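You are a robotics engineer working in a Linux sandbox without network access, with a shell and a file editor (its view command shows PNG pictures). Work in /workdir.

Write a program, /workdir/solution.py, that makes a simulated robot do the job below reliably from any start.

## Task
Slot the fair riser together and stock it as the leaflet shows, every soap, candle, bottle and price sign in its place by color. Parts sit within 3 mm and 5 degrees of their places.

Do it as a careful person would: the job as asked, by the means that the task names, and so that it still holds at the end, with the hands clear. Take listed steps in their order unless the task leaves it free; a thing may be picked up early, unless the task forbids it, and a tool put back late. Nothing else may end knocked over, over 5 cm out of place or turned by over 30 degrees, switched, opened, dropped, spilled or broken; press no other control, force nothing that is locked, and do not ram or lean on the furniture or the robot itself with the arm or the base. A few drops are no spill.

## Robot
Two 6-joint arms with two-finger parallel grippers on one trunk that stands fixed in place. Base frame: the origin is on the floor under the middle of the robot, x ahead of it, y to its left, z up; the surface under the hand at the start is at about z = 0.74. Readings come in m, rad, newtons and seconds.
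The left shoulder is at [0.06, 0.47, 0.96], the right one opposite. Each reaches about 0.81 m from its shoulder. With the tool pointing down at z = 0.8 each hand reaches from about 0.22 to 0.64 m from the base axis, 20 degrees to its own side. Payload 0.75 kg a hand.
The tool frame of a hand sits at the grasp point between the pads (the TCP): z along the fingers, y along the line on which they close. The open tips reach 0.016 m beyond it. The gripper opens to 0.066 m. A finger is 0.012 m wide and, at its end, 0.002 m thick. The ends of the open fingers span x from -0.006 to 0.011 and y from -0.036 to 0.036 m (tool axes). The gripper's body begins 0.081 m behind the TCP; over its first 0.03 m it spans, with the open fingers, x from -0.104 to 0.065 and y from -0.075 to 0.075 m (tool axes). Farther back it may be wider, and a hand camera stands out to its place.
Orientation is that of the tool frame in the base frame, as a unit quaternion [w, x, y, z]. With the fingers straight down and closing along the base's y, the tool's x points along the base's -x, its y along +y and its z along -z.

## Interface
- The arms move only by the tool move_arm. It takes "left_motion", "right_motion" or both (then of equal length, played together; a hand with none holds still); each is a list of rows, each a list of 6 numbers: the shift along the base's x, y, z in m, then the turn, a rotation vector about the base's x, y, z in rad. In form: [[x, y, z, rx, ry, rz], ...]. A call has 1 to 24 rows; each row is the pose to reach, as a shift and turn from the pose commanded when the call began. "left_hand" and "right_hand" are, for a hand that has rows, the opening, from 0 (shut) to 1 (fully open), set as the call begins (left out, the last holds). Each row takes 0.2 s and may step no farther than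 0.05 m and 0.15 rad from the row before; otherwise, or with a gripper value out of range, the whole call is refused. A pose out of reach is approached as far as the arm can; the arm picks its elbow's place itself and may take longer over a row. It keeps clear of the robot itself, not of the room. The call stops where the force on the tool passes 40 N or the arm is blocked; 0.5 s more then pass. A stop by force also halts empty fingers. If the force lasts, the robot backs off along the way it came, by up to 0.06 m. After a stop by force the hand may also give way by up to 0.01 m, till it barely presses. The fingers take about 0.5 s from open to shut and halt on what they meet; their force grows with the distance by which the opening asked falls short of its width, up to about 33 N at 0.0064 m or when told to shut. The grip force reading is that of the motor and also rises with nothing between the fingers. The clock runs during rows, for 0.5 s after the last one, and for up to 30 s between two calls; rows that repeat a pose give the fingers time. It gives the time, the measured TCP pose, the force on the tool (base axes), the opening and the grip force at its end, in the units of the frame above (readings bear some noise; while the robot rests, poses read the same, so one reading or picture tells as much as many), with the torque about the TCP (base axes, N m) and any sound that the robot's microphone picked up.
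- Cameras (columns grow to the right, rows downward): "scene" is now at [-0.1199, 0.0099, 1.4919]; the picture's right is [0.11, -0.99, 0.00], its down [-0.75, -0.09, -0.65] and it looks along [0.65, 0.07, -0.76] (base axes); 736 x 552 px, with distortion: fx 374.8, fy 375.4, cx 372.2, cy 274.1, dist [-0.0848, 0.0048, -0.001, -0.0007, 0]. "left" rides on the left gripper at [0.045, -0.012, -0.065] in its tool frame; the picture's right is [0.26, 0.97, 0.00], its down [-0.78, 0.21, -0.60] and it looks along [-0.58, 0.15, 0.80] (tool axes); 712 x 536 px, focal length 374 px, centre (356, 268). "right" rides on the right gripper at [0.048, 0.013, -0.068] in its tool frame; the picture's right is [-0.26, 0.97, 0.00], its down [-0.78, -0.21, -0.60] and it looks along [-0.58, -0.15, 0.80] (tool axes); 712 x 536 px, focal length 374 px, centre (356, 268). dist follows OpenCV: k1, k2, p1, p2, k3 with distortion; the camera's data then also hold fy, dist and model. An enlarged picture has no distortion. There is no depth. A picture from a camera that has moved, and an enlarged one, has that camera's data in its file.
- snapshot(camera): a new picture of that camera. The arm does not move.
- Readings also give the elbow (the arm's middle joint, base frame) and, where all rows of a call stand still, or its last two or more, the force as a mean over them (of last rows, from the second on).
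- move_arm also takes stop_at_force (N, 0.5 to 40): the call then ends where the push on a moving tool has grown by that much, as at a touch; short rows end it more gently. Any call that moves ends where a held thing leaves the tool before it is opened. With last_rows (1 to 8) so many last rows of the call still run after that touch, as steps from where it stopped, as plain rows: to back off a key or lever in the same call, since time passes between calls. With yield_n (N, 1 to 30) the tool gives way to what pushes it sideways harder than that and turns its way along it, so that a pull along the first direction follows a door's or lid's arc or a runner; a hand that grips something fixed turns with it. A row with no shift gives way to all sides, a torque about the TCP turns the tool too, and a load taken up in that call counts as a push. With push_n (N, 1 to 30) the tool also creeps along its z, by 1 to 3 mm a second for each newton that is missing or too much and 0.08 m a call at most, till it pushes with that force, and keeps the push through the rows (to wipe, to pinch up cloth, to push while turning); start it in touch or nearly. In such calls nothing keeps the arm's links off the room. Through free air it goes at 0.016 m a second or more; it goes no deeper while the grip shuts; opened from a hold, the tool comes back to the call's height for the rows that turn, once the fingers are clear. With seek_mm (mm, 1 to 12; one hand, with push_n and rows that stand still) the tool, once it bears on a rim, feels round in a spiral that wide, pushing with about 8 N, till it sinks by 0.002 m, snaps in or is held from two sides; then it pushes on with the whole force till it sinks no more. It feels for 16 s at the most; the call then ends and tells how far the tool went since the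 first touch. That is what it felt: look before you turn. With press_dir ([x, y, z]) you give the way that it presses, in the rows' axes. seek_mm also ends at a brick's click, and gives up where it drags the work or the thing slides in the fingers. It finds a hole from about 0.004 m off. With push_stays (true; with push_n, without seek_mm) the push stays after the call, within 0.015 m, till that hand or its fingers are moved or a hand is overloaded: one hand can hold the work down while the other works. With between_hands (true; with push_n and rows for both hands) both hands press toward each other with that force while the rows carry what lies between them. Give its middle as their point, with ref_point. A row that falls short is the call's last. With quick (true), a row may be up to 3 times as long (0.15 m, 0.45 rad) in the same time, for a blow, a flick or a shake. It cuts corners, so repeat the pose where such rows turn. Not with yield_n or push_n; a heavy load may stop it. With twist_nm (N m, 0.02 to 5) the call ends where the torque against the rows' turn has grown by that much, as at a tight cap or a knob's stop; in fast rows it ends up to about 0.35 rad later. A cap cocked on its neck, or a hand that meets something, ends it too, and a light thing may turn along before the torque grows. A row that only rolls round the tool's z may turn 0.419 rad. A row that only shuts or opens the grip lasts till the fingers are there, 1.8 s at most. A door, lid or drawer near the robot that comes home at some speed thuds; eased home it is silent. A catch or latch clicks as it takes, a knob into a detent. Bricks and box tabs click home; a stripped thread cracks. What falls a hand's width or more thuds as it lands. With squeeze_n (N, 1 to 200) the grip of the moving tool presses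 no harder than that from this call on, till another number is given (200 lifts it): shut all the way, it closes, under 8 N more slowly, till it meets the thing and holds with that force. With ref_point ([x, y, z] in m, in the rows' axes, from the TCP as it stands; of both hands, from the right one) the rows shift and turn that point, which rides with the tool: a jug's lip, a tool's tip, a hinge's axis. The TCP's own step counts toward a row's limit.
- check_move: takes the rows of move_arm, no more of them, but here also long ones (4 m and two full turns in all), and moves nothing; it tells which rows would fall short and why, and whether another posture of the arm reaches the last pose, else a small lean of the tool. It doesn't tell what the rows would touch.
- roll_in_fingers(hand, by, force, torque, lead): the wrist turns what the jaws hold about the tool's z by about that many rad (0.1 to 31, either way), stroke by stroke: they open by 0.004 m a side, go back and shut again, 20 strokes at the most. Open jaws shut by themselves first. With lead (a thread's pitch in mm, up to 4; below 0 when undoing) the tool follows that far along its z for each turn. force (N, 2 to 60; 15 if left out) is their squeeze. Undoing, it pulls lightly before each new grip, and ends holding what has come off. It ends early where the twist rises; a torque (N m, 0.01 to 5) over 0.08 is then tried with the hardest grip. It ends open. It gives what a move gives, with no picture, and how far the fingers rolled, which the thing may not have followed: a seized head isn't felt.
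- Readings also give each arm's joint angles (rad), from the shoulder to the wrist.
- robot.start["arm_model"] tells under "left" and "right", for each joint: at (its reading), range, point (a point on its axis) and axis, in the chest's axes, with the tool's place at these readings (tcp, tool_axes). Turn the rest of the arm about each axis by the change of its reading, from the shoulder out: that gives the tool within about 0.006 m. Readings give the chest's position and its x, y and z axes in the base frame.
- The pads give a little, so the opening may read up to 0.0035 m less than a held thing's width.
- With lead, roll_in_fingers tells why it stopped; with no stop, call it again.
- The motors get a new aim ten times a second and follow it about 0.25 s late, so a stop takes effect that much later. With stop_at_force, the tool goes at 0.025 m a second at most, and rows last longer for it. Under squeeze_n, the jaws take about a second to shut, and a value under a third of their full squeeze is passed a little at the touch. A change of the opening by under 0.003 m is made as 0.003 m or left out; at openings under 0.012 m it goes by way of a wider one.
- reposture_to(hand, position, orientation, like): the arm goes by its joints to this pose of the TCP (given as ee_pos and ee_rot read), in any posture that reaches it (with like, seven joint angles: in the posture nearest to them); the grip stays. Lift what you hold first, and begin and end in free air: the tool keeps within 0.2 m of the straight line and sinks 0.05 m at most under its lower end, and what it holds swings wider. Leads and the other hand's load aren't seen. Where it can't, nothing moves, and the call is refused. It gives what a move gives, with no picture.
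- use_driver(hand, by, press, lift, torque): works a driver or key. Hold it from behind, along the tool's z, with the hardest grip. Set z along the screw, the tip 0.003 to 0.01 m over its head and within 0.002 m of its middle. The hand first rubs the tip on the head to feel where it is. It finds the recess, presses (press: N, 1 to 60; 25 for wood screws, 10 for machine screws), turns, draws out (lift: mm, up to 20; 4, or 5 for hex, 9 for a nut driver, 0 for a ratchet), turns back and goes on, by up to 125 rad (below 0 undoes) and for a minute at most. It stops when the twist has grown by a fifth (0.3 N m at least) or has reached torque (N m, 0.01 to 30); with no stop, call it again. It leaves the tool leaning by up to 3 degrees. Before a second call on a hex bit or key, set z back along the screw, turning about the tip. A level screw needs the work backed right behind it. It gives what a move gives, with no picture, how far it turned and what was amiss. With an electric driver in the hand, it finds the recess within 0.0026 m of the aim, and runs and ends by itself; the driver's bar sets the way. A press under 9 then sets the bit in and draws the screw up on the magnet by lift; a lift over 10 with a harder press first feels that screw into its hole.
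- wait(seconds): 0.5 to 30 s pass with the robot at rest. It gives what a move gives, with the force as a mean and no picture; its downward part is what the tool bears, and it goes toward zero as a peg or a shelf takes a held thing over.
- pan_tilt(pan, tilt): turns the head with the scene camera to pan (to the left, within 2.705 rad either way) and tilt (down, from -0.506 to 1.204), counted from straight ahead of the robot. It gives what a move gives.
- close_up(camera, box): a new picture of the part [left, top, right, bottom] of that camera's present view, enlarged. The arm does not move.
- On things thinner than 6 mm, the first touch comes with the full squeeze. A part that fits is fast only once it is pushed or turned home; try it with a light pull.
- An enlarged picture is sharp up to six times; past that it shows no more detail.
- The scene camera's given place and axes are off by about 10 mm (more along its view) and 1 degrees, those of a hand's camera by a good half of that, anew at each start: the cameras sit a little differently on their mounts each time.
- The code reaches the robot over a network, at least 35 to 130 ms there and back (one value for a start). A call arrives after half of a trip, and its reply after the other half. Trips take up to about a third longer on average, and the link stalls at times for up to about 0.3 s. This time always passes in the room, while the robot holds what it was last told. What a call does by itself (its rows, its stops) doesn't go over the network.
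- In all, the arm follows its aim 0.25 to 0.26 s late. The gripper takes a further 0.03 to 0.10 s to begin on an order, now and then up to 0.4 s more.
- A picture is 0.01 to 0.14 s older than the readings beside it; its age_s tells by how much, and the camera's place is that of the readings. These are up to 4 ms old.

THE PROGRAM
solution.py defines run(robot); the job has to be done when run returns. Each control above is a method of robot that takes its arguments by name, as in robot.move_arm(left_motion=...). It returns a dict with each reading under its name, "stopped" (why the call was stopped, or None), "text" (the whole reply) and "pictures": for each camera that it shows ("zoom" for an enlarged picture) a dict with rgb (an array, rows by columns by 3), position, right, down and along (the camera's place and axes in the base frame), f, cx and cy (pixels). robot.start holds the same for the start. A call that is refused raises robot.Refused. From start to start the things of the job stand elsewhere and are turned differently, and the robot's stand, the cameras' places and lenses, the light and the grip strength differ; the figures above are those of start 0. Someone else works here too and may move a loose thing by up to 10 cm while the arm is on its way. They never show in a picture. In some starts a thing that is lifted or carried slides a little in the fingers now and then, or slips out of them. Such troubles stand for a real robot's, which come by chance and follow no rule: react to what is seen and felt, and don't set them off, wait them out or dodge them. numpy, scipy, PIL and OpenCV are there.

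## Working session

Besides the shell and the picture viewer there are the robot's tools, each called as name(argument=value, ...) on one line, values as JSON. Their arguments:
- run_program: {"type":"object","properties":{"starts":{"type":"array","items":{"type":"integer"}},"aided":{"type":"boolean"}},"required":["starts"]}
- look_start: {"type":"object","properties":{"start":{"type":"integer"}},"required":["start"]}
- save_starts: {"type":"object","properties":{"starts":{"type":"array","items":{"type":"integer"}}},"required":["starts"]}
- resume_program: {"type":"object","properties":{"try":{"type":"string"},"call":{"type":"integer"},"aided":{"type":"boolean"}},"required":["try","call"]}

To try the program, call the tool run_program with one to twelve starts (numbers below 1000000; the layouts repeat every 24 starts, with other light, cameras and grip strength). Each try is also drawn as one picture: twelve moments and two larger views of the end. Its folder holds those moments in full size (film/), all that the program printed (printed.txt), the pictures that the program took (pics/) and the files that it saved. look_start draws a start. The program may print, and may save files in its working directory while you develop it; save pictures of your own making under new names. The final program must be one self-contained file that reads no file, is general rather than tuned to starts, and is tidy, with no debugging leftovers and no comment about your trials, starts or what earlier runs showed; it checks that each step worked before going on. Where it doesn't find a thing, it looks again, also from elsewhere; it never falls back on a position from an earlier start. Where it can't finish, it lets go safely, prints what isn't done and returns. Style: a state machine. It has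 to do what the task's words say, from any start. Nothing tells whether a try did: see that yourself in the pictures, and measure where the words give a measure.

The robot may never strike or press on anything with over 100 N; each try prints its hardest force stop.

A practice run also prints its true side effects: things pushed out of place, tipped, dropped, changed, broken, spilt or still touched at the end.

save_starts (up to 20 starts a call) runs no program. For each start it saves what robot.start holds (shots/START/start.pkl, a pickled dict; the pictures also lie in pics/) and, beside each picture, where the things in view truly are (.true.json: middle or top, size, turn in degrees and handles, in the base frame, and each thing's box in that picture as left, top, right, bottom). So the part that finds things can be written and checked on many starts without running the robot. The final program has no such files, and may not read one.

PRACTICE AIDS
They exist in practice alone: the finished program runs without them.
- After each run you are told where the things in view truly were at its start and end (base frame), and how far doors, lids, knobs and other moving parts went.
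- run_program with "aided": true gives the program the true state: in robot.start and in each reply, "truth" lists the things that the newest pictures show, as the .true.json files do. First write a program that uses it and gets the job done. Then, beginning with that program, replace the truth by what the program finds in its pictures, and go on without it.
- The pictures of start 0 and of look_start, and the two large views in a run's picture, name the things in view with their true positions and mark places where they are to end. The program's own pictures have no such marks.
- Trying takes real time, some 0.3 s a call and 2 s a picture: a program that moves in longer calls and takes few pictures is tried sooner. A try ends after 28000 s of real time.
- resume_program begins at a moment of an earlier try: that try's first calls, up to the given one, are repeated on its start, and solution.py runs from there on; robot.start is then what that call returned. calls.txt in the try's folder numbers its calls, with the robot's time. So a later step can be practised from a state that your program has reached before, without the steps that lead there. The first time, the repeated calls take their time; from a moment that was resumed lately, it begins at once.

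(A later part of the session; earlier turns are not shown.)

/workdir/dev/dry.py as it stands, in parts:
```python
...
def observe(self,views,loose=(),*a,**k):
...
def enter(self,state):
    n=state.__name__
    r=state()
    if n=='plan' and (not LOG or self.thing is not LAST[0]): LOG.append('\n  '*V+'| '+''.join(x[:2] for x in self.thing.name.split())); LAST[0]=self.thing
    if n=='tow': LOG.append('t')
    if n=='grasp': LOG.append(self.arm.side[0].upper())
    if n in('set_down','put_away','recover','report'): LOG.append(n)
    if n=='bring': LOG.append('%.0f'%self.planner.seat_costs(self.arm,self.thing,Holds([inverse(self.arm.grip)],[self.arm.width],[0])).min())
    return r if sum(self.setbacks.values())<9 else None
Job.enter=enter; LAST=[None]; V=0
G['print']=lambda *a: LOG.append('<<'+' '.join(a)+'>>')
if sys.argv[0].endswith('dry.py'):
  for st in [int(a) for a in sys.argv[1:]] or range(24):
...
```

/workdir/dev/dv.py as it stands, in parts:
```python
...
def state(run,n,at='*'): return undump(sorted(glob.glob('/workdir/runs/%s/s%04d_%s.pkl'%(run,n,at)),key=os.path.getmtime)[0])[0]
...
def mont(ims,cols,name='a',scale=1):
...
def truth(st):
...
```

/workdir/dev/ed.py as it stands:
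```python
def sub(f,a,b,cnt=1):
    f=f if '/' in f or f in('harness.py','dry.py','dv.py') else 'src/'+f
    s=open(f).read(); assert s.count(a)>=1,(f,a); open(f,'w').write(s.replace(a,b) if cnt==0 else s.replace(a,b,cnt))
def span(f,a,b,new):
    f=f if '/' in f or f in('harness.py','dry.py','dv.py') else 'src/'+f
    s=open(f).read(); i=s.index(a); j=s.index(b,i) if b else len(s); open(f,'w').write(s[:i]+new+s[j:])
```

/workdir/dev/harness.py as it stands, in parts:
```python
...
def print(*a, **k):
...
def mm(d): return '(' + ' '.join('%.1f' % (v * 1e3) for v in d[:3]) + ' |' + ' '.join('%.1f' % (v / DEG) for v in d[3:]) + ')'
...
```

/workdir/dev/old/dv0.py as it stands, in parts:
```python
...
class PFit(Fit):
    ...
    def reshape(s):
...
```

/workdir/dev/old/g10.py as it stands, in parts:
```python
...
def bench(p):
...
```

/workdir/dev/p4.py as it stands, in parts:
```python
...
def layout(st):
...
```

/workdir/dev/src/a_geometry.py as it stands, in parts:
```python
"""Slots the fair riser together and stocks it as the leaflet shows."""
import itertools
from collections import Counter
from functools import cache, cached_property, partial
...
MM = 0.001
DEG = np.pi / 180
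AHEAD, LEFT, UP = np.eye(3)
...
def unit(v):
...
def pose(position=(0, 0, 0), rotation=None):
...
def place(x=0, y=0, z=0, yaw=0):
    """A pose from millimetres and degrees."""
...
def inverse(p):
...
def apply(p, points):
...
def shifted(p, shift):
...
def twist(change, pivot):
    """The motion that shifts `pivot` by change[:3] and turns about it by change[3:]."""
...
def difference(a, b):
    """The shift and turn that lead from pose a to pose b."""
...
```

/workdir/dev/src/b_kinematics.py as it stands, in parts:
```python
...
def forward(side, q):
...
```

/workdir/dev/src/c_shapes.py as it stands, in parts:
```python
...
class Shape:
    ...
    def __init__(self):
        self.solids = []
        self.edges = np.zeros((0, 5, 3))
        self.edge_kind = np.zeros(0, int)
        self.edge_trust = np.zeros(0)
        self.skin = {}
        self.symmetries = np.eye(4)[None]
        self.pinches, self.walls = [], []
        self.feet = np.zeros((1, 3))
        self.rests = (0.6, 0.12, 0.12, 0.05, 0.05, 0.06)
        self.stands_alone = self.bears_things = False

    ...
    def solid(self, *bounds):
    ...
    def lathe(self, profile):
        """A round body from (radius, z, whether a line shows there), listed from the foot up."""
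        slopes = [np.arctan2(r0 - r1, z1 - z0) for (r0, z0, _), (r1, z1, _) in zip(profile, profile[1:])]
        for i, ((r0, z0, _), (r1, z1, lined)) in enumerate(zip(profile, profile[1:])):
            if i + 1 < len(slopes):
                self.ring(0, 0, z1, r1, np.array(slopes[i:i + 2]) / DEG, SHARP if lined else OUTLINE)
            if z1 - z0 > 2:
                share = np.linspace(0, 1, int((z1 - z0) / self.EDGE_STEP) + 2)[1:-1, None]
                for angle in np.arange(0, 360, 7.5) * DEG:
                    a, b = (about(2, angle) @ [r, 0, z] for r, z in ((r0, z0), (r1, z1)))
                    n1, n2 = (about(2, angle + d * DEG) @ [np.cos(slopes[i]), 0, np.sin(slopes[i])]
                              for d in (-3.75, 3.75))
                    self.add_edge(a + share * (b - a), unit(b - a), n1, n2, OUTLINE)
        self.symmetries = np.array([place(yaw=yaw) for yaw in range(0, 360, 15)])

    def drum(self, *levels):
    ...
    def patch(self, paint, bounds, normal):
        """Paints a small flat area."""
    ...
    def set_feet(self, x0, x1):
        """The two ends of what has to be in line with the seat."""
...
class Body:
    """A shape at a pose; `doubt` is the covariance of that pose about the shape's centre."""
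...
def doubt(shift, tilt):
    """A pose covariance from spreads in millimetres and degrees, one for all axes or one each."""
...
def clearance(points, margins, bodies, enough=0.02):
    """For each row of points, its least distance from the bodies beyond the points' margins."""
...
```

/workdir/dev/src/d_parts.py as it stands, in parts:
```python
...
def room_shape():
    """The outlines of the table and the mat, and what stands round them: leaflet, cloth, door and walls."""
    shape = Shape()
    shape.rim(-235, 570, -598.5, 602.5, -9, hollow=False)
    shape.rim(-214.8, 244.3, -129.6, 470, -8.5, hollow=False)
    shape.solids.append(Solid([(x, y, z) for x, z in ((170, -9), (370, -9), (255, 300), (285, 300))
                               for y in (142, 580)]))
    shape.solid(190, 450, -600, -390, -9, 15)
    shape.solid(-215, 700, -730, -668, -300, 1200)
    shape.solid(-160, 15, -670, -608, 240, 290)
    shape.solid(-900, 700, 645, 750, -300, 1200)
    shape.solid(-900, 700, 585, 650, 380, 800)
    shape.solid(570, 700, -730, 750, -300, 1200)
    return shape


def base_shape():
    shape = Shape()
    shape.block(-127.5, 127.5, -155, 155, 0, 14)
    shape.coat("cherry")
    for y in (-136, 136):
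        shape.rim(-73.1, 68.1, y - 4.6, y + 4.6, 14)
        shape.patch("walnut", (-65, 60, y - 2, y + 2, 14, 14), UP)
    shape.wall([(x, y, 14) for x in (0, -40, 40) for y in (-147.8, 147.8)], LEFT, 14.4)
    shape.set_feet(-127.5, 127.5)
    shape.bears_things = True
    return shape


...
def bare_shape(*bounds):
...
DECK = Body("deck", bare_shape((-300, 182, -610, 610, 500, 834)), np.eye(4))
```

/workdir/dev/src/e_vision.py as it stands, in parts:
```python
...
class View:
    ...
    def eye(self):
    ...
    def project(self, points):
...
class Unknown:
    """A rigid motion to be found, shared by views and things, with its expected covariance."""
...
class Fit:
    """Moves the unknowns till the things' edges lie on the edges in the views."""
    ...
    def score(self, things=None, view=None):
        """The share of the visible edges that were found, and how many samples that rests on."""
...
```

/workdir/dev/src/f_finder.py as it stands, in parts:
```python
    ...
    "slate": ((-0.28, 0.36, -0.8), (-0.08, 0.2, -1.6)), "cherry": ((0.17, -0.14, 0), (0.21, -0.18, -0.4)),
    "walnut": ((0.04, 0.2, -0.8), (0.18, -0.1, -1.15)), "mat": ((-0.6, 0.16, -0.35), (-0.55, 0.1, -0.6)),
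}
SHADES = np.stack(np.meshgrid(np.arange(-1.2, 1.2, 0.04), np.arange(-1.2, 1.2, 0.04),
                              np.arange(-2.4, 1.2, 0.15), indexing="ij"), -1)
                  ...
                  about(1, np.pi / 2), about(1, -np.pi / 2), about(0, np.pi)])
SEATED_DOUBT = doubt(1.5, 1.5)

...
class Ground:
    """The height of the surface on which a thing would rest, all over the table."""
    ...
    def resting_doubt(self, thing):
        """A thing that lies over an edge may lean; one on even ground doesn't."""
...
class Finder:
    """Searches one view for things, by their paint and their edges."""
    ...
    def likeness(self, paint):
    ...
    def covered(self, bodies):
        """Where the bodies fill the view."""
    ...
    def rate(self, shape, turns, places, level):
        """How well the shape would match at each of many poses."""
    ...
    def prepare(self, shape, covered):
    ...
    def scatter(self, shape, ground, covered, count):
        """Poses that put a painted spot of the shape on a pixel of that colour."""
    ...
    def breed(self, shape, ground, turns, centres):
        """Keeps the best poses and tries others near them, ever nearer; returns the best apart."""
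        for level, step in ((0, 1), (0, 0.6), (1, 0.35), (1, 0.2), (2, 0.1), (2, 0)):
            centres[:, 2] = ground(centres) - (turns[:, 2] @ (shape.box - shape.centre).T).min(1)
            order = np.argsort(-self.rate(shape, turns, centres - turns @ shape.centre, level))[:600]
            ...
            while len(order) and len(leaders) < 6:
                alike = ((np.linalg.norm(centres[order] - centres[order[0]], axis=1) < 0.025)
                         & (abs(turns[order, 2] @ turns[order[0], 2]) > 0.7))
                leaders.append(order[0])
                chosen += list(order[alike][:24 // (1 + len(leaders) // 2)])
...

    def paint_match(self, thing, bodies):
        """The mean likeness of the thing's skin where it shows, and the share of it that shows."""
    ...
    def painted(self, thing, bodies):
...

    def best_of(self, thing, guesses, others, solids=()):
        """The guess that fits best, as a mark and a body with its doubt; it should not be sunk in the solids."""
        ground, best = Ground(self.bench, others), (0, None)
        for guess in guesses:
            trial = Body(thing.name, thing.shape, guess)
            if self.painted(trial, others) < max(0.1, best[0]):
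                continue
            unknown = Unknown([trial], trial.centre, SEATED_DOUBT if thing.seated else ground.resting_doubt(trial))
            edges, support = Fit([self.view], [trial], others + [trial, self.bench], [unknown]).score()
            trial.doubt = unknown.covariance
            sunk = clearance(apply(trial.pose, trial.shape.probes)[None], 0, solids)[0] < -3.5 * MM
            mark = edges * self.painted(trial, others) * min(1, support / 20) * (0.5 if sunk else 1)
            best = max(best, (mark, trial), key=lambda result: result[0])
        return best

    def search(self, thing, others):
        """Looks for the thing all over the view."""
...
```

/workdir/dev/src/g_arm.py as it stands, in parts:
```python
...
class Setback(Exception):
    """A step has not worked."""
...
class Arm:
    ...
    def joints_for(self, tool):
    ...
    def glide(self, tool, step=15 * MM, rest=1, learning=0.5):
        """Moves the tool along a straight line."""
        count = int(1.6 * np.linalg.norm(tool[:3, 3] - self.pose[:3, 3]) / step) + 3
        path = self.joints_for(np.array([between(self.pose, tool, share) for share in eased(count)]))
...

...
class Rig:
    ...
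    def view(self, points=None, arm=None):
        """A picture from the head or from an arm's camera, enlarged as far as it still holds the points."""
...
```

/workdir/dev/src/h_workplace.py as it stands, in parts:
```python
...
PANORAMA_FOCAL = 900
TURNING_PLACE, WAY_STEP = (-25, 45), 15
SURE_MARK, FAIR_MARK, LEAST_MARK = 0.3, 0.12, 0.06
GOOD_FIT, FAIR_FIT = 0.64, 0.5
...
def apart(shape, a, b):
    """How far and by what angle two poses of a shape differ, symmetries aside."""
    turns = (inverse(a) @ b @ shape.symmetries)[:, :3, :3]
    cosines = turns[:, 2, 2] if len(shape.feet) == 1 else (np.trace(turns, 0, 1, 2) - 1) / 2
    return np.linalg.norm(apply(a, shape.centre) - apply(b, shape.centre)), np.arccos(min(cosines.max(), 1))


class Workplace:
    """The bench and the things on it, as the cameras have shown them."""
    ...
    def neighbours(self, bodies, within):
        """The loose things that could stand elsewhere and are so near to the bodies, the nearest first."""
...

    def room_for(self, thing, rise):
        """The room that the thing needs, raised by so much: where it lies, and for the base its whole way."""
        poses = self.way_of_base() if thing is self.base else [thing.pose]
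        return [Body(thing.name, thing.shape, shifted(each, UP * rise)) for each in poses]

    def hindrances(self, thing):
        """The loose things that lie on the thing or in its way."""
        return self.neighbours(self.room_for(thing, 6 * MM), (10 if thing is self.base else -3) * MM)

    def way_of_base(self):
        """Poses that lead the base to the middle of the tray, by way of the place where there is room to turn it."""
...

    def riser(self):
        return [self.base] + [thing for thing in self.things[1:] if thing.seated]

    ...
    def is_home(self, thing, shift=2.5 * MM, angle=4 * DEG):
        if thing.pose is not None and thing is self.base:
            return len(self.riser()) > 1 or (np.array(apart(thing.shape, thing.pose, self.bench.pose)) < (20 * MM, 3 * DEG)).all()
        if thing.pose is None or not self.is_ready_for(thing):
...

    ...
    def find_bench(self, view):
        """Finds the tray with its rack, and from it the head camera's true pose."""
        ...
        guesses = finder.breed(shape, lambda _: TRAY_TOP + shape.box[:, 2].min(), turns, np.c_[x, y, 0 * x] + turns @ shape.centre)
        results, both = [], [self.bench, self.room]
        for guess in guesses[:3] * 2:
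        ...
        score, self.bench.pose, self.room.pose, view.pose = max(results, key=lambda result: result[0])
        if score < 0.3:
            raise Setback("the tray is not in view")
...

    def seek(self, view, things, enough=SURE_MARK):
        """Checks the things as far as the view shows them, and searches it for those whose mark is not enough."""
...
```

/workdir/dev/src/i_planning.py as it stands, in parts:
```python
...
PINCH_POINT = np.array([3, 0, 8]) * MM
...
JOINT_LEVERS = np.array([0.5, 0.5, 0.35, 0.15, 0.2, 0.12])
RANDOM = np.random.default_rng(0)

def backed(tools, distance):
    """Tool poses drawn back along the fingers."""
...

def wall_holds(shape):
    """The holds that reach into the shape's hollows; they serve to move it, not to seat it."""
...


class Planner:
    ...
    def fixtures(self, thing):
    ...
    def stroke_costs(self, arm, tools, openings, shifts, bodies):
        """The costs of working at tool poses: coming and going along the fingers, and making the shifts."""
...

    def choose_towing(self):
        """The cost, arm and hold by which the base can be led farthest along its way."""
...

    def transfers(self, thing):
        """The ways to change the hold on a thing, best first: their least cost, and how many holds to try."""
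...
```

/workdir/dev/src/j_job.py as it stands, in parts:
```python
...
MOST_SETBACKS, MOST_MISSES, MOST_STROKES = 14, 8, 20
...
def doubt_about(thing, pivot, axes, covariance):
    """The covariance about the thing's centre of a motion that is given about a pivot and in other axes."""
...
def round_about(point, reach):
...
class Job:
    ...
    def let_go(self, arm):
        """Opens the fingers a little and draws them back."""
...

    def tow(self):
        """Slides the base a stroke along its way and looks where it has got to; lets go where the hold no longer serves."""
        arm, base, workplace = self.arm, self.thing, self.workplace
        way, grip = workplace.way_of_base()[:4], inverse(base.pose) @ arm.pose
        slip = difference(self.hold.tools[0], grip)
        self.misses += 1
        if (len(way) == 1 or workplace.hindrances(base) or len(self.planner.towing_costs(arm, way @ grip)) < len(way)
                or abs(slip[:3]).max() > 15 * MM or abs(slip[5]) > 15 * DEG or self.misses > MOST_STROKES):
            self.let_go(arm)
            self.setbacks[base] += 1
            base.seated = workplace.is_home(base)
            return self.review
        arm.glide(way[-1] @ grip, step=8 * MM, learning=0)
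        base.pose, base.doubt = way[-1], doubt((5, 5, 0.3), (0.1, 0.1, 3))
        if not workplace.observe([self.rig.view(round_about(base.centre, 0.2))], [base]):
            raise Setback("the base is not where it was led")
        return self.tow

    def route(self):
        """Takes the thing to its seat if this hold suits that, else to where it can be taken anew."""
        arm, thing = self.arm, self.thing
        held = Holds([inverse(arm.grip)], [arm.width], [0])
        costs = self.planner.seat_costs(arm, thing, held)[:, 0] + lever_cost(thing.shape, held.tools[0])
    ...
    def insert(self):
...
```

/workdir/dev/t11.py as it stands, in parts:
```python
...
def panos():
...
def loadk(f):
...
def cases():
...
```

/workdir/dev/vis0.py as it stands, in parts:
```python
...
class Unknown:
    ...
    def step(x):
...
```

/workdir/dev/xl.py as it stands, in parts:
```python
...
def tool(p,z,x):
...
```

```bash
cd /workdir/dev; cat > /tmp/e1.py <<'E'
from ed import *
span('h_workplace.py','        results, both = [], [self.bench, self.room]','        if score < 0.3:','''        both, results = [self.bench, self.room], []

        def fit_from(guess):
            self.bench.pose, self.room.pose, view.pose = guess, guess, given
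            for shift in (12, 5):
                unknowns = [Unknown(bodies, guess[:3, 3], doubt((shift, shift, 0), (0, 0, shift * share)))
                            for bodies, share in ((both, 0.25), ([self.room], 0.06))]
                fit = Fit([view], both, both, unknowns + [Unknown([view], view.eye, doubt(10, 0.9))], len(results))
            results.append((fit.score()[0], self.bench.pose, self.room.pose, view.pose))
            results.sort(key=lambda result: -result[0])

        for guess in guesses[:3] * 2:
            fit_from(guess)
        for offset in ((0, 20), (0, -20), (15, 0), (-15, 0), (0, 40), (0, -40), (0, 10), (0, -10)):
            fit_from(results[0][1] @ place(*offset))
        score, self.bench.pose, self.room.pose, view.pose = results[0]
''')
sub('h_workplace.py','if score < 0.3:','if score < 0.42:')
sub('f_finder.py','''                alike = ((np.linalg.norm(centres[order] - centres[order[0]], axis=1) < 0.025)
                         & (abs(turns[order, 2] @ turns[order[0], 2]) > 0.7))
''','''                axes = abs((turns[order] * turns[order[0]]).sum(1))[:, 2 if shape.is_round else slice(None)]
                alike = (np.linalg.norm(centres[order] - centres[order[0]], axis=1) < 0.025) & (axes.reshape(len(order), -1) > 0.7).all(1)
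''')
sub('f_finder.py','''                axes = abs((turns[order] * turns[order[0]]).sum(1))[:, 2 if shape.is_round else slice(None)]
                alike = (np.linalg.norm(centres[order] - centres[order[0]], axis=1) < 0.025) & (axes.reshape(len(order), -1) > 0.7).all(1)
''','''                parallel = abs((turns[order] * turns[order[0]]).sum(1))[:, [2] if shape.is_round else [0, 2]] > 0.7
                alike = (np.linalg.norm(centres[order] - centres[order[0]], axis=1) < 0.025) & parallel.all(1)
''')
sub('c_shapes.py',"self.stands_alone = self.bears_things = False","self.stands_alone = self.bears_things = self.is_round = False")
sub('c_shapes.py',"        self.symmetries = np.array([place(yaw=yaw) for yaw in range(0, 360, 15)])\n","        self.symmetries, self.is_round = np.array([place(yaw=yaw) for yaw in range(0, 360, 15)]), True\n")
sub('h_workplace.py',"if len(shape.feet) == 1 else","if shape.is_round else")
sub('d_parts.py',"    shape.set_feet(-127.5, 127.5)\n","    shape.rests = (1, 0, 0, 0, 0, 0)\n")
span('f_finder.py','    def best_of(self','    def search(self','''    def best_of(self, thing, guesses, others, solids=()):
        """The guess that fits best, as a mark and a body with its doubt; it should not be sunk in the solids."""
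        ground, best = Ground(self.bench, others), (0, None)
        for guess, loosely in itertools.product(guesses, (False,) if thing.seated else (False, True)):
            trial = Body(thing.name, thing.shape, guess)
            if self.painted(trial, others) < max(0.1, best[0]):
                continue
            unknown = Unknown([trial], trial.centre, ground.resting_doubt(trial) if loosely else CLOSE_DOUBT)
            edges, support = Fit([self.view], [trial], others + [trial, self.bench], [unknown]).score()
            trial.doubt = unknown.covariance
            sunk = clearance(apply(trial.pose, trial.shape.probes)[None], 0, solids)[0] < -3.5 * MM
            mark = edges * self.painted(trial, others) * min(1, support / 20) * (0.5 if sunk else 1)
            best = max(best, (mark, trial), key=lambda result: result[0])
        return best

''')
sub('f_finder.py','SEATED_DOUBT = doubt(1.5, 1.5)','SEATED_DOUBT = doubt(1.5, 1.5)')
sub('f_finder.py','''ground.resting_doubt(trial) if loosely else CLOSE_DOUBT)''','''ground.resting_doubt(trial) if loosely else SEATED_DOUBT)''')
E
PYTHONPATH=. python /tmp/e1.py
cat > t12.py <<'E'
# survey on all first panoramas against the truth
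from dv import *
from p4 import layout
from t11 import cases
rng=np.random.default_rng(int(sys.argv[1])); only=[int(a) for a in sys.argv[3:]]
for st,w0,v in cases():
    if only and st not in only: continue
    T=layout(st).workplace; P=v.pose; rgb=v.rgb
    for i in range(int(sys.argv[2])):
        t0=time.time(); w=Workplace(w0.rig); v.pose=twist(np.r_[rng.normal(0,0.006,3),rng.normal(0,0.6*DEG,3)],P[:3,3])@P
        v.rgb=(rgb+rng.normal(0,1,rgb.shape)*(rgb>0)).clip(0,255).astype(np.uint8)
        w.find_bench(v); w.seek(v,w.things); out=[]; M=T.bench.pose@inverse(w.bench.pose)
        for t,u in zip(w.things,T.things):
            n=''.join(x[:2] for x in t.name.split())
            if t.pose is None: out.append(n+' none'); continue
            known=u.pose is not None and not t.name.endswith('bottle')
            if 'side' in t.name: d=min(apart(t.shape,M@t.pose,s.pose) for s in T.sides)
            elif known: d=apart(t.shape,M@t.pose,u.pose)
            if known and (d[0]>0.012 or d[1]>18*DEG): out.append('%s %.2f OFF %.0f/%.0f'%(n,t.mark,d[0]*1e3,d[1]/DEG))
            elif t.mark<0.25: out.append('%s %.2f'%(n,t.mark))
        print(st,'%.0fs'%(time.time()-t0),', '.join(out),flush=True)
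E
(timeout 560 python t11.py 0 10 > d1.txt &); timeout 560 python t12.py 0 2; cat d1.txt | sed 's/\/[-0-9]*//g'
```

```text
0 6s 
0 6s 
1 6s cash 0.66 OFF 14/5
1 6s cash 0.66 OFF 14/5
2 6s cash 0.66 OFF 13/6, reca 0.24 OFF 14/1, teca 0.51 OFF 18/22
2 6s cash 0.66 OFF 13/6, reca 0.24 OFF 14/1, teca 0.53 OFF 19/22
3 7s teca 0.57 OFF 13/15
3 7s teca 0.27 OFF 13/1
4 6s teca 0.47 OFF 14/16, puso 0.56 OFF 17/14
4 7s teca 0.53 OFF 14/16, puso 0.55 OFF 18/19
5 7s cash 0.69 OFF 15/4, blbo 0.14, yeca 0.34 OFF 14/19
5 6s cash 0.69 OFF 15/4, blbo 0.18, yeca 0.34 OFF 16/19
6 7s cash 0.66 OFF 14/3, blbo 0.21
6 7s cash 0.65 OFF 13/4, whbo 0.13
7 6s blbo 0.22, whbo 0.20
7 6s orbo 0.23
8 6s blbo 0.22, teca 0.47 OFF 15/19, puso 0.72 OFF 12/60
8 7s blbo 0.24, teca 0.50 OFF 15/19, puso 0.25 OFF 23/90
9 7s 
9 6s 
10 6s piso 0.34 OFF 14/83, puso 0.46 OFF 16/86
10 6s puso 0.57 OFF 13/66
11 7s blbo 0.13
11 7s blbo 0.13, whbo none
13 7s lesi 0.62 OFF 80/178
13 7s lesi 0.64 OFF 80/178
14 6s orbo 0.21, yeca 0.31 OFF 15/21
14 6s orbo 0.21, yeca 0.32 OFF 13/20
22 6s ba none, cash 0.68 OFF 15/12, blbo 0.09, orbo 0.19, yeca 0.27 OFF 13/0
22 6s ba 0.11 OFF 59/87, cash 0.66 OFF 15/12, blbo 0.13, orbo 0.21, yeca 0.40 OFF 12/16, reca none
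17 7s blbo 0.06, teca 0.59 OFF 13/13, grso 0.22 OFF 22/11
17 6s blbo 0.07, teca 0.53 OFF 13/13
19 6s 
19 7s 
0 4s 0.62 0.62 0.62 0.61 0.62 0.62 0.62 0.62 0.62 0.62
1 4s 0.65 0.65 0.65 0.65 0.65 0.65 0.65 0.65 0.66 0.65
2 4s 0.70 0.70 0.70 0.70 0.70 0.70 0.70 0.70 0.70 0.69
3 4s 0.71 0.71 0.71 0.71 0.72 0.71 0.71 0.71 0.71 0.71
4 4s 0.68 0.68 0.68 0.68 0.68 0.68 0.68 0.68 0.68 0.68
```

```bash
cd /workdir/dev; cat d1.txt | sed 's/\/[-0-9]*//g' | tail -12; cat > /tmp/t.py <<'E'
from dv import *
from t11 import *
print([(x['centre'],x['yaw']) for x in truth(13)['stepped side']])
w,v,_,_=loadk(panos()[22]); T=layout(22).workplace; b=w.base
true=w.bench.pose@inverse(T.bench.pose)@T.base.pose
F=Finder(v,w.bench,w.room,[]); g=Ground(w.bench,[])
cov=F.covered(v.screens+[w.room]); F.prepare(b.shape,cov)
print('true rate',[F.rate(b.shape,true[None,:3,:3],true[None,:3,3],l) for l in range(3)],F.best_of(b,[true],[])[0],F.paint_match(Body('',b.shape,true),[]))
for i in range(3):
  gs=F.breed(b.shape,g.height,*F.scatter(b.shape,g,cov,15000))
  for x in gs: print(mm(difference(true,x)),F.rate(b.shape,x[None,:3,:3],x[None,:3,3],2),F.painted(Body('',b.shape,x),[]).round(2))
  print()
mont([v.rgb[50:450,500:1200],np.dstack([(F.likeness('cherry')*255).astype(np.uint8),(F.likeness('walnut')*255).astype(np.uint8),cov*np.uint8(100)])[50:450,500:1200]],2)
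E
PYTHONPATH=. python /tmp/t.py
```

```text
0 4s 0.62 0.62 0.62 0.61 0.62 0.62 0.62 0.62 0.62 0.62
1 4s 0.65 0.65 0.65 0.65 0.65 0.65 0.65 0.65 0.66 0.65
2 4s 0.70 0.70 0.70 0.70 0.70 0.70 0.70 0.70 0.70 0.69
3 4s 0.71 0.71 0.71 0.71 0.72 0.71 0.71 0.71 0.71 0.71
4 4s 0.68 0.68 0.68 0.68 0.68 0.68 0.68 0.68 0.68 0.68Traceback (most recent call last):
  File "/tmp/t.py", line 1, in <module>
    from dv import *
  File "/workdir/dev/dv.py", line 6, in <module>
    for f in sorted(glob.glob('/workdir/dev/src/*.py'))+(['/workdir/dev/harness.py']): exec(compile(open(f).read().split('@wrap(Rig')[0],f,'exec'))
                                                                                       ~~~~^^^^^^^^^^^^^^^^^^^^^^^^^^^^^^^^^^^^^^^^^^^^^^^^^^^^^^^^
  File "/workdir/dev/src/a_geometry.py", line 6, in <module>
    import cv2
ModuleNotFoundError: No module named 'cv2'
```

View /workdir/v/a.png

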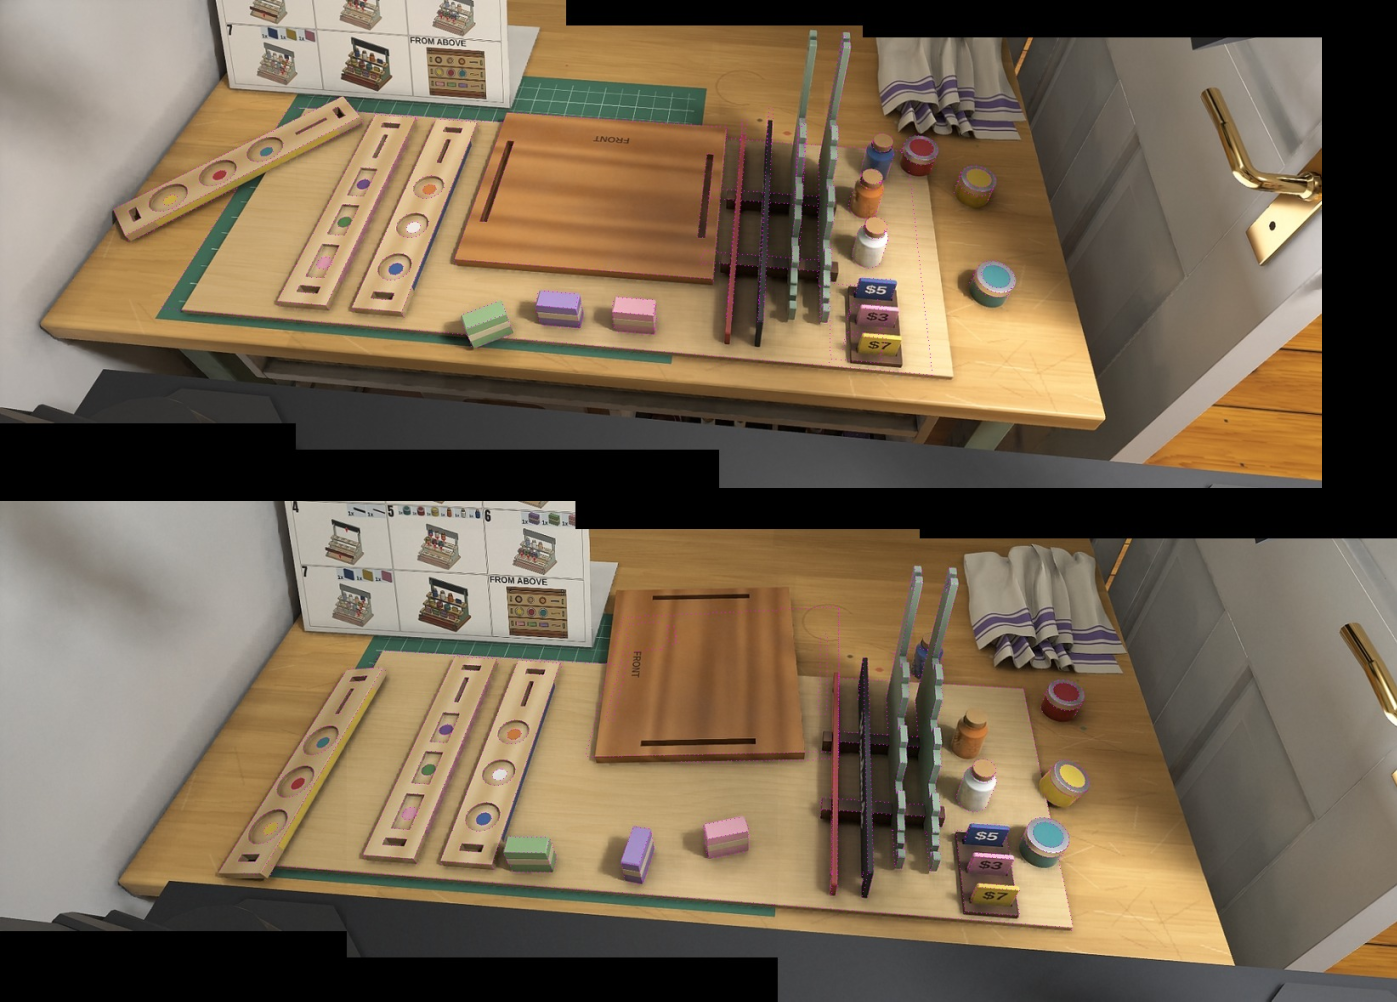

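```bash
cd /workdir/dev; cp /tmp/t.py tmp.py; python tmp.py; cat d1.txt | sed 's/\/[-0-9]*//g' | tail -12
```

```text
[([0.469, -0.059, 0.861], -1.0), ([0.468, -0.096, 0.861], -1.0)]
true rate [array([0.53]), array([0.52]), array([0.51])] 0 (np.float64(0.02969629739447036), np.float64(1.0))
(0.2 0.5 0.0 |-0.0 -0.0 0.3) [0.51] 0.04
(3.4 -31.9 0.0 |-0.0 -0.0 0.8) [0.4] 0.09
(-3.2 28.4 0.0 |-0.0 -0.0 0.1) [0.38] 0.06
(-25.6 7.1 0.0 |-0.0 0.0 -177.1) [0.35] 0.16

(0.3 -0.5 0.0 |-0.0 -0.0 0.0) [0.51] 0.03
(4.3 -32.2 0.0 |-0.0 -0.0 -0.2) [0.41] 0.09
(-3.9 30.3 0.0 |-0.0 0.0 -179.4) [0.39] 0.08
(-26.2 5.0 0.0 |-0.0 0.0 -177.3) [0.35] 0.18

(0.0 0.6 0.0 |-0.0 0.0 -179.8) [0.5] 0.04
(4.1 -34.7 0.0 |-0.0 -0.0 0.2) [0.41] 0.1
(-3.3 31.3 0.0 |0.0 -0.0 179.8) [0.38] 0.07
(-25.6 5.0 0.0 |-0.0 0.0 -176.7) [0.35] 0.16
(-23.5 -76.0 0.0 |-0.0 0.0 -104.2) [0.35] 0.43

0 4s 0.62 0.62 0.62 0.61 0.62 0.62 0.62 0.62 0.62 0.62
1 4s 0.65 0.65 0.65 0.65 0.65 0.65 0.65 0.65 0.66 0.65
2 4s 0.70 0.70 0.70 0.70 0.70 0.70 0.70 0.70 0.70 0.69
3 4s 0.71 0.71 0.71 0.71 0.72 0.71 0.71 0.71 0.71 0.71
4 4s 0.68 0.68 0.68 0.68 0.68 0.68 0.68 0.68 0.68 0.68
5 4s 0.66 0.66 0.66 0.66 0.66 0.66 0.66 0.66 0.66 0.66
```

View /workdir/v/a.png

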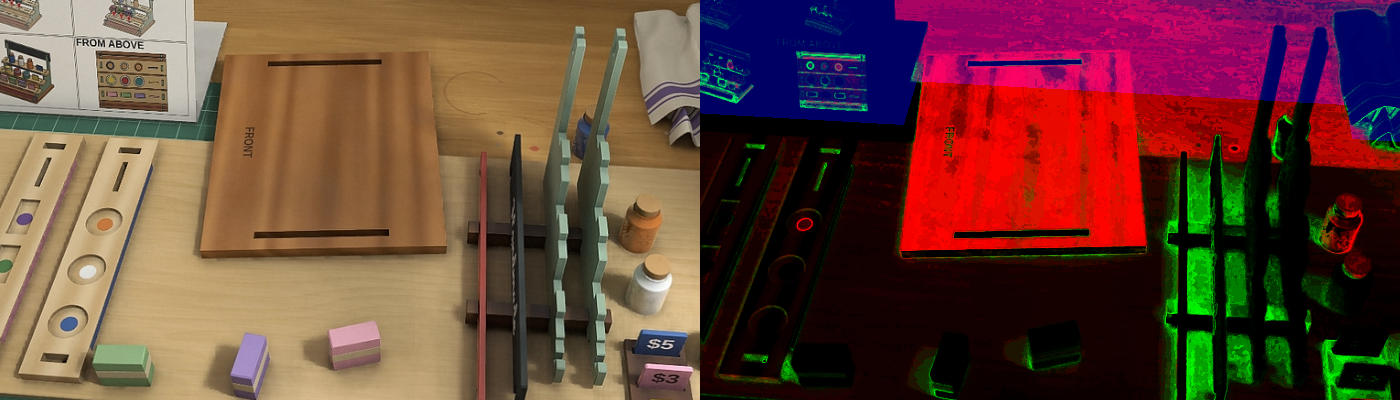

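```bash
cd /workdir/dev; cat > tmp.py <<'E'
from dv import *
from t11 import *
for st,f in panos().items():
    w,v,_,_=loadk(f); T=layout(st).workplace; b=w.base
    if st==7: w.find_bench(v)
    t=Body('',b.shape,w.bench.pose@inverse(T.bench.pose)@T.base.pose); Fit([v],[t],[t],[Unknown([t],t.centre,doubt((3,3,1),(.3,.3,1)))])
    F=Finder(v,w.bench,w.room,[]); out=[]
    for sl in (slice(0,12),slice(12,24)):
        u=np.rint(v.project(apply(t.pose,b.shape.skin['walnut'][sl,0]))[0]).astype(int); out.append(np.median(SHADES.reshape(-1,3)[F.shades[u[:,1],u[:,0]]],0))
    print(st,*out,F.paint_match(t,[])[0].round(2))
E
python tmp.py;  cat d1.txt | sed 's/\/[-0-9]*//g' | tail -11
```

```text
0 [ 0.16  0.02 -0.75] [ 0.16 -0.08 -0.9 ] 0.76
1 [ 0.2  -0.04 -0.9 ] [ 0.2  -0.12 -0.9 ] 0.75
2 [ 0.16  0.   -0.9 ] [ 0.2  -0.14 -0.9 ] 0.76
3 [ 0.12  0.   -1.05] [ 0.2  -0.16 -0.83] 0.75
4 [ 0.12  0.   -0.75] [ 0.16 -0.08 -0.98] 0.8
5 [ 0.16  0.   -0.9 ] [ 0.2  -0.16 -0.9 ] 0.75
6 [ 0.16 -0.02 -0.83] [ 0.16 -0.08 -1.05] 0.84
7 [ 0.2  -0.16 -0.98] [ 0.16 -0.04 -1.2 ] 0.79
8 [ 0.16 -0.02 -0.83] [ 0.16 -0.1  -1.05] 0.82
9 [ 0.14 -0.06 -1.05] [ 0.16 -0.24 -0.75] 0.64
10 [ 0.16  0.   -1.05] [ 0.2  -0.14 -0.9 ] 0.8
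11 [ 0.12  0.   -0.9 ] [ 0.2 -0.2 -0.9] 0.76
13 [ 0.16 -0.04 -1.05] [ 0.24 -0.16 -0.83] 0.75
14 [ 0.12  0.   -1.05] [ 0.2  -0.12 -0.9 ] 0.81
22 [ 0.4  -0.62 -1.8 ] [ 0.4  -0.52 -1.65] 0.03
0 4s 0.62 0.62 0.62 0.61 0.62 0.62 0.62 0.62 0.62 0.62
1 4s 0.65 0.65 0.65 0.65 0.65 0.65 0.65 0.65 0.66 0.65
2 4s 0.70 0.70 0.70 0.70 0.70 0.70 0.70 0.70 0.70 0.69
3 4s 0.71 0.71 0.71 0.71 0.72 0.71 0.71 0.71 0.71 0.71
4 4s 0.68 0.68 0.68 0.68 0.68 0.68 0.68 0.68 0.68 0.68
5 4s 0.66 0.66 0.66 0.66 0.66 0.66 0.66 0.66 0.66 0.66
```

```bash
cd /workdir/dev; pgrep -af t11; grep -h "cmd\|hand says\|open" /workdir/runs/028_start*/log.txt | cut -c13-170; grep -h "move l" /workdir/runs/028_start*/log.txt | tail -10 | cut -c13-
```

```text
6798 timeout 560 python t11.py 0 10
 open 0.0144
    hand says (0.0 -0.0 0.0 |0.0 -0.0 0.0) seen (0.0 0.7 -0.1 |-0.1 0.0 0.1) w 0.0144 [-0.18, 0.19, 0.09]
 cmd 0 0 4
    hand says (-3.4 0.5 0.6 |-0.1 -0.2 1.9) seen (-3.6 1.2 0.6 |-0.1 -0.1 1.6) w 0.0144 [0.08, 0.17, -0.34]
 cmd 0 0 8
    hand says (-5.3 0.1 0.2 |-0.0 -0.3 5.0) seen (-7.8 0.2 0.2 |-0.1 -0.1 3.7) w 0.0144 [-0.02, 0.07, -0.51]
 cmd 0 0 0
    hand says (-2.1 -1.2 0.1 |-0.1 0.6 0.9) seen (-1.3 -0.6 0.0 |-0.1 0.2 1.5) w 0.0144 [-0.13, -0.21, 0.16]
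 cmd 0 0 -8
    hand says (3.7 -0.3 -0.1 |-0.1 0.5 -5.6) seen (10.3 -0.1 -0.1 |-0.1 0.1 -2.8) w 0.0148 [0.09, -0.22, 0.35]
 cmd 0 0 0
    hand says (1.2 1.8 -0.1 |-0.0 -0.2 -0.5) seen (1.5 2.0 -0.1 |-0.1 -0.0 -0.3) w 0.0144 [-0.33, -0.27, -0.05]
 cmd 25 0 0
    hand says (15.1 -0.6 -0.9 |0.1 0.8 -2.2) seen (13.5 -0.1 -0.8 |-0.1 0.2 -2.7) w 0.0144 [-0.06, -0.3, -0.31]
 cmd 0 0 0
    hand says (3.3 1.9 0.1 |-0.1 -0.1 0.1) seen (3.3 2.6 0.1 |-0.1 -0.0 0.3) w 0.0144 [0.08, 0.31, 0.07]
 cmd 0 15 0
    hand says (0.2 4.6 0.6 |-0.3 -0.3 0.2) seen (1.6 4.9 0.5 |-0.2 -0.1 0.7) w 0.0144 [0.19, 0.29, 0.17]
 cmd 0 0 0
    hand says (0.6 4.7 -0.8 |0.2 0.5 0.3) seen (0.5 5.1 -0.8 |-0.0 0.1 0.8) w 0.0144 [-0.2, -0.37, 0.11]
    move l 5 (1.9 0.8 0.2 |-0.1 -0.2 -2.1) F [15.7, -3.2, -5.9] w 14.4
    move l 6 (2.4 0.9 0.0 |-0.0 -0.3 -3.0) F [13.3, -3.1, -5.4] w 14.4
    move l 7 (-4.3 -1.1 -0.2 |-0.1 0.6 0.9) F [-17.5, 4.1, 6.4] w 14.4
    move l 9 (-2.4 0.6 -0.4 |-0.1 0.5 2.4) F [-16.6, 3.4, 6.1] w 14.8
    move l 7 (2.3 1.8 -0.1 |-0.0 -0.2 -0.5) F [8.4, -2.4, -7.5] w 14.4
    move l 9 (-4.0 -0.8 -0.6 |0.1 0.8 -2.2) F [-19.6, 5.4, 7.7] w 14.4
    move l 8 (2.9 1.9 -0.2 |-0.1 -0.1 0.1) F [16.0, -5.0, -6.6] w 14.4
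    move l 6 (-0.3 -10.3 -0.2 |-0.3 -0.3 0.2) F [14.9, -7.9, -6.9] w 14.4
    move l 4 (-0.1 4.6 -0.3 |0.2 0.5 0.3) F [-14.3, 5.7, 4.4] w 14.4
    move l 9 (-0.4 0.0 -1.8 |-0.0 0.2 -0.4) F [0.5, -0.7, -6.9] w 22.4
```

```bash
cd /workdir/dev; pkill -f t11.py; cat d1.txt | sed 's/\/[-0-9]*//g' | tail -11; cat > tmp.py <<'E'
from dv import *
for n in (179,181,183):
    j=state('029_start22',n,'tow'); a=j.arm; print(a.q,a.aim,a.lean,a.bias, forward('left',a.aim)[:3,3])
E
python tmp.py
```

```text
0 4s 0.62 0.62 0.62 0.61 0.62 0.62 0.62 0.62 0.62 0.62
1 4s 0.65 0.65 0.65 0.65 0.65 0.65 0.65 0.65 0.66 0.65
2 4s 0.70 0.70 0.70 0.70 0.70 0.70 0.70 0.70 0.70 0.69
3 4s 0.71 0.71 0.71 0.71 0.72 0.71 0.71 0.71 0.71 0.71
4 4s 0.68 0.68 0.68 0.68 0.68 0.68 0.68 0.68 0.68 0.68
5 4s 0.66 0.66 0.66 0.66 0.66 0.66 0.66 0.66 0.66 0.66
6 4s 0.59 0.60 0.60 0.60 0.60 0.60 0.59 0.60 0.60 0.60
7 4s 0.68 0.68 0.68 0.68 0.68 0.68 0.68 0.68 0.68 0.68
8 4s 0.67 0.67 0.66 0.67 0.66 0.67 0.67 0.66 0.67 0.66
9 4s 0.67 0.67 0.67 0.66 0.67 0.66 0.67 0.67 0.67 0.66
[ 0.98  0.53  1.85 -0.04  0.77 -0.49] [ 1.    0.5   1.85 -0.04  0.77 -0.48] [ 1. -1.  1. -1. -1.  1.] [ 0.  0. -0.  0.  0.  0.] [0.29 0.13 0.78]
[ 0.97  0.46  1.98 -0.05  0.69 -0.53] [ 0.96  0.43  1.99 -0.05  0.7  -0.5 ] [-1. -1.  1. -1. -1. -1.] [ 0.  0. -0.  0.  0.  0.] [0.28 0.16 0.78]
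[ 0.97  0.46  1.98 -0.07  0.7  -0.43] [ 0.97  0.43  1.98 -0.06  0.7  -0.38] [-1. -1.  1. -1.  1.  1.] [ 0.  0. -0.  0.  0.  0.] [0.29 0.16 0.78]
```

```bash
cd /workdir/dev; cat > /tmp/e1.py <<'E'
import sys; sys.path.insert(0,'/workdir/dev')
from ed import *
sub('f_finder.py','''    "walnut": (''','''    "slot": ((0.12, 0.02, -0.85), (0.2, -0.15, -0.9), (0.4, -0.57, -1.7)),
    "walnut": (''')
sub('d_parts.py','shape.patch("walnut", (-65, 60,','shape.patch("slot", (-65, 60,')
sub('d_parts.py','for x in (0, -40, 40) for y in (-147.8','for x in (0, -52, 47) for y in (-147.8')
sub('d_parts.py','shape.solid(570, 700, -730, 750, -300, 1200)','shape.solid(570, 700, -730, 750, -9, 1200)')
sub('g_arm.py','count = int(1.6 * np.linalg.norm(tool[:3, 3] - self.pose[:3, 3]) / step) + 3','count = int(1.6 * np.linalg.norm(difference(self.pose, tool) * np.repeat([1, 0.1], 3)) / step) + 3')
H='h_workplace.py'
sub(H,"TURNING_PLACE, WAY_STEP = (-25, 45), 15\n","TURNING_ROOM = bare_shape((-260, 170, -165, 250, -9, 40))\n")
span(H,'    def room_for(self','    def riser(self)','''    def room_for(self, thing, rise):
        """The room that the thing needs: where it lies, raised by so much, and for the base the room to turn it."""
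        turning = [Body(thing.name, TURNING_ROOM, self.bench.pose)] * (thing is self.base)
        return [Body(thing.name, thing.shape, shifted(thing.pose, UP * rise))] + turning

    def hindrances(self, thing):
        """The loose things that lie on the thing or in its way."""
        return self.neighbours(self.room_for(thing, 6 * MM), -3 * MM)

''')
sub(H,"< (20 * MM, 3 * DEG)).all()","< (25 * MM, 4 * DEG)).all()")
P='i_planning.py'
span(P,'    def choose_towing(self)','    def transfers(self','''    def choose_towing(self, present=()):
        """The first leg of a way for the base to the middle of the tray: the base's poses, an arm and a hold.

        Pinched at a wall, the base follows like a trailer: it can be drawn or pushed in line, or swung
        about an axle beyond its middle. Changing the hold, from the present one if any, costs extra.
        """
        base, home = self.workplace.base, self.workplace.bench.pose @ place(-5, 5)
        bodies, probes = self.fixtures(base), base.shape.probes
        rim = probes[(probes[:, 2] > 13 * MM) & (abs(probes[:, :2]) > (0.125, 0.15)).any(1)] - 3 * MM * UP
        grips = list(itertools.product(self.rig.arms, wall_holds(base.shape)))
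        tools = np.array([hold.tools[0] for _, hold in grips])
        moves = np.array([trailer_moves(apply(tool, PINCH_POINT)) for tool in tools])
        poses = np.tile(home @ place(*flattened(inverse(home) @ base.pose)), (len(grips), 1, 1))
        least = min(10 * MM, clearance(apply(poses[0], rim)[None], 0, bodies)[0] - MM)
        queue = [(0, REGRIP_COST * ((arm, hold) != present), i, ((poses[i], i),)) for i, (arm, hold) in enumerate(grips)]
        visited, order = set(), itertools.count(len(grips))
        for _ in range(400):
            batch = [heapq.heappop(queue) for _ in range(min(len(queue), 100))]
            if not batch:
                return None
            poses, held = (np.array(column) for column in zip(*(way[-1] for *_, way in batch)))
            gaps = clearance(rim @ poses[:, :3, :3].swapaxes(1, 2) + poses[:, None, :3, 3], 0, bodies + [DECK])
            extra = np.where(gaps > least, 0.0, np.inf)
            for arm in self.rig.arms:
                mine = np.isfinite(extra) & [grips[i][0] is arm for i in held]
                extra[mine] = self.stroke_costs(arm, poses[mine] @ tools[held[mine]], np.full(mine.sum(), 25 * MM), [], bodies)
            for (_, cost, _, way), more in sorted(zip(batch, extra), key=lambda pair: pair[0][1]):
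                here, i = way[-1]
                if more > 3.5:
                    continue
                if (abs(flattened(inverse(home) @ here)) < (12, 12, 2.7)).all():
                    first = next((j for (before, j), (after, _) in zip(way, way[1:]) if before is not after), i)
                    return [each for each, _ in itertools.takewhile(lambda step: step[1] == first, way)], *grips[first]
                onward = [(here @ move, i, 1) for move in moves[i]]
                onward += [(here, j, REGRIP_COST) for j in range(len(grips)) if len(way) > 1 and way[-2][1] == i]
                for there, j, price in onward:
                    x, y, yaw = flattened(inverse(home) @ there)
                    cell = (x // 9, y // 9, yaw // 4, j)
                    if cell not in visited and abs(x) < 150:
                        visited.add(cell)
                        total = cost + price + more / 4
                        heapq.heappush(queue, (total + np.hypot(x, y) / 10 + abs(yaw) / 2, total, next(order), (*way, (there, j))))
        return None

''')
sub(P,'''def wall_holds(shape):''','''def flattened(p):
    """A pose's x and y in millimetres and its yaw in degrees."""
    return np.array([p[0, 3] / MM, p[1, 3] / MM, np.arctan2(p[1, 0], p[0, 0]) / DEG])


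def trailer_moves(hitch):
    """The small moves, in its own frame, that the base makes when it is led by a point."""
    line = unit(hitch * (1, 1, 0))
    return [move for sign in (-1, 1) for move in (pose(sign * 12 * MM * line), twist(np.r_[0, 0, 0, sign * 5 * DEG * UP], -AXLE * line))]


@cache
def wall_holds(shape):''')
sub(P,"RANDOM = np","AXLE, REGRIP_COST = 140 * MM, 8\nRANDOM = np")
sub('a_geometry.py','import itertools\n','import heapq\nimport itertools\n')
span('j_job.py','    def tow(self)','    def route(self)','''    def tow(self):
        """Leads the base a stroke along its way and looks where it has got to; lets go where the hold no longer serves."""
        arm, base, hold = self.arm, self.thing, self.hold.tools[0]
        way, *grip = self.planner.choose_towing((arm, self.hold)) or [[]]
        self.misses += 1
        if len(way) < 2 or grip != [arm, self.hold] or self.misses > MOST_STROKES:
            arm.glide(base.pose @ hold, learning=0)
            self.let_go(arm)
            self.setbacks[base] += 0.5
            base.seated = self.workplace.is_home(base)
            return self.review
        goal = way[:4][-1]
        stroke = difference(base.pose @ hold, goal @ hold)
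        lead = np.r_[4 * MM * unit(stroke[:3]), 0, 0, stroke[5].clip(-7 * DEG, 7 * DEG)]
        arm.glide(twist(lead, (goal @ hold)[:3, 3]) @ goal @ hold, step=8 * MM, learning=0)
        base.pose = shifted(goal, (arm.pose - goal @ hold)[:3, 3] * (1, 1, 0))
        base.doubt = doubt_about(base, arm.pose[:3, 3], np.eye(3), doubt((2, 2, 0.3), (0.1, 0.1, 2)))
        if not self.workplace.observe([self.rig.view(round_about(base.centre, 0.2))], [base]):
            raise Setback("the base is not where it was led")
        return self.tow

''')
sub('dry.py',"""    if n=='tow': LOG.append('t')""","""    if n=='tow':
        LOG.append('t')
        if r==self.tow:
            h=self.hold.tools[0]; p0=apply(B0@h,PINCH_POINT); p1=apply(self.arm.pose,PINCH_POINT); u=unit((p0-B0[:3,3])*(1,1,0)); L=0.148+TRUE_AXLE; B=B0
            for k in range(20):
                u=B[:3,:3]@unit(apply(h,PINCH_POINT)*(1,1,0)); d=(p1-p0)*(1,1,0)/20*0.85; B=twist(np.r_[d,0,0,np.cross(u,d)[2]/L],apply(B@h,PINCH_POINT))@B
            self.thing.pose=B
        if V: LOG.append(str(flattened(inverse(self.workplace.bench.pose)@self.thing.pose).round()))""")
sub('dry.py',"    r=state()\n","    B0=self.workplace.base.pose; r=state()\n")
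sub('dry.py',"LAST=[None]; V=0","LAST=[None]; V=int(os.environ.get('V',0)); TRUE_AXLE=float(os.environ.get('AX',0.14))")
sub('dry.py',"sum(self.setbacks.values())<9","sum(self.setbacks.values())<15 and not (V and n=='choose' and self.due is not self.workplace.base)")
E
python /tmp/e1.py; V=1 timeout 550 python dry.py 7 22
```

```text
7 sim 1089 cpu 16 
  | bosh L put_away set_down 
  | piso L put_away set_down 
  | grso L put_away set_down 
  | puso L put_away set_down 
  | ba <<approach: the left arm can't reach>> recover <<approach: the left arm can't reach>> recover <<approach: the left arm can't reach>> recover <<approach: the left arm can't reach>> recover <<approach: the left arm can't reach>> recover <<approach: the left arm can't reach>> recover <<approach: the left arm can't reach>> recover <<approach: the left arm can't reach>> recover <<approach: the left arm can't reach>> recover <<approach: the left arm can't reach>> recover <<Not done: base, left side, right side, soap shelf, candle shelf, bottle shelf, header, rail, blue bottle, white bottle, orange bottle, yellow candle, red candle, teal candle, pink soap, green soap, purple soap, blue sign, yellow sign, pink sign>> report
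22 sim 600 cpu 10 
  | bosh L put_away set_down 
  | piso L put_away set_down 
  | grso L put_away set_down 
  | puso L put_away set_down <<plan: no way to take the base>> recover <<plan: no way to take the base>> recover <<plan: no way to take the base>> recover <<plan: no way to take the base>> recover <<plan: no way to take the base>> recover <<Not done: base, left side, right side, soap shelf, candle shelf, bottle shelf, header, rail, blue bottle, white bottle, orange bottle, yellow candle, red candle, teal candle, pink soap, green soap, purple soap, blue sign, yellow sign, pink sign>> report
```

```bash
cd /workdir/dev; cat > /tmp/e1.py <<'E'
import sys; sys.path.insert(0,'/workdir/dev')
from ed import *
sub('i_planning.py','''                    first = next((j for (before, j), (after, _) in zip(way, way[1:]) if before is not after), i)
''','''                    first = way[0][1]
''')
E
python /tmp/e1.py; cat > tmp.py <<'E'
from dv import *
from p4 import layout
import dv
for st in (7,22):
    job=layout(st); w=job.workplace
    for t in w.hindrances(w.base): print(t.name); t.pose=None
    pops=[]; hp=heapq.heappop
    class H: heappush=heapq.heappush; heappop=staticmethod(lambda q: (pops.append(hp(q)),pops[-1])[1])
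    dv.heapq=H
    t0=time.time(); r=job.planner.choose_towing(); print(st,time.time()-t0,len(pops),r and (len(r[0]),r[1].side,r[2].tools[0][:3,3]))
    if r: print(r[1].joints_for(backed(w.base.pose@r[2].tools[0],0.06)),r[1].joints_for(w.base.pose@r[2].tools[0]))
    best=min(pops,key=lambda p:p[0]-p[1] if p[0] else 999)
    print(' '.join('%s%d'%(flattened(inverse(w.bench.pose)@p).round(),i) for p,i in best[3]))
    dv.heapq=heapq
E
python tmp.py
```

```text
bottle shelf
pink soap
green soap
purple soap
7 0.10256671905517578 348 (3, 'left', array([-0.05,  0.15,  0.02]))
[ 0.71  1.27  0.2  -0.    1.68 -2.43] [ 0.71  1.36  0.2  -0.    1.59 -2.43]
[ 15. -12.   0.]7 [11. -1.  0.]7 [ 7. 11.  0.]7 [ 7. 11.  0.]11 [ 3. -1.  0.]11
bottle shelf
pink soap
green soap
purple soap
22 0.010382413864135742 24 None
[132. -11.   0.]0
```

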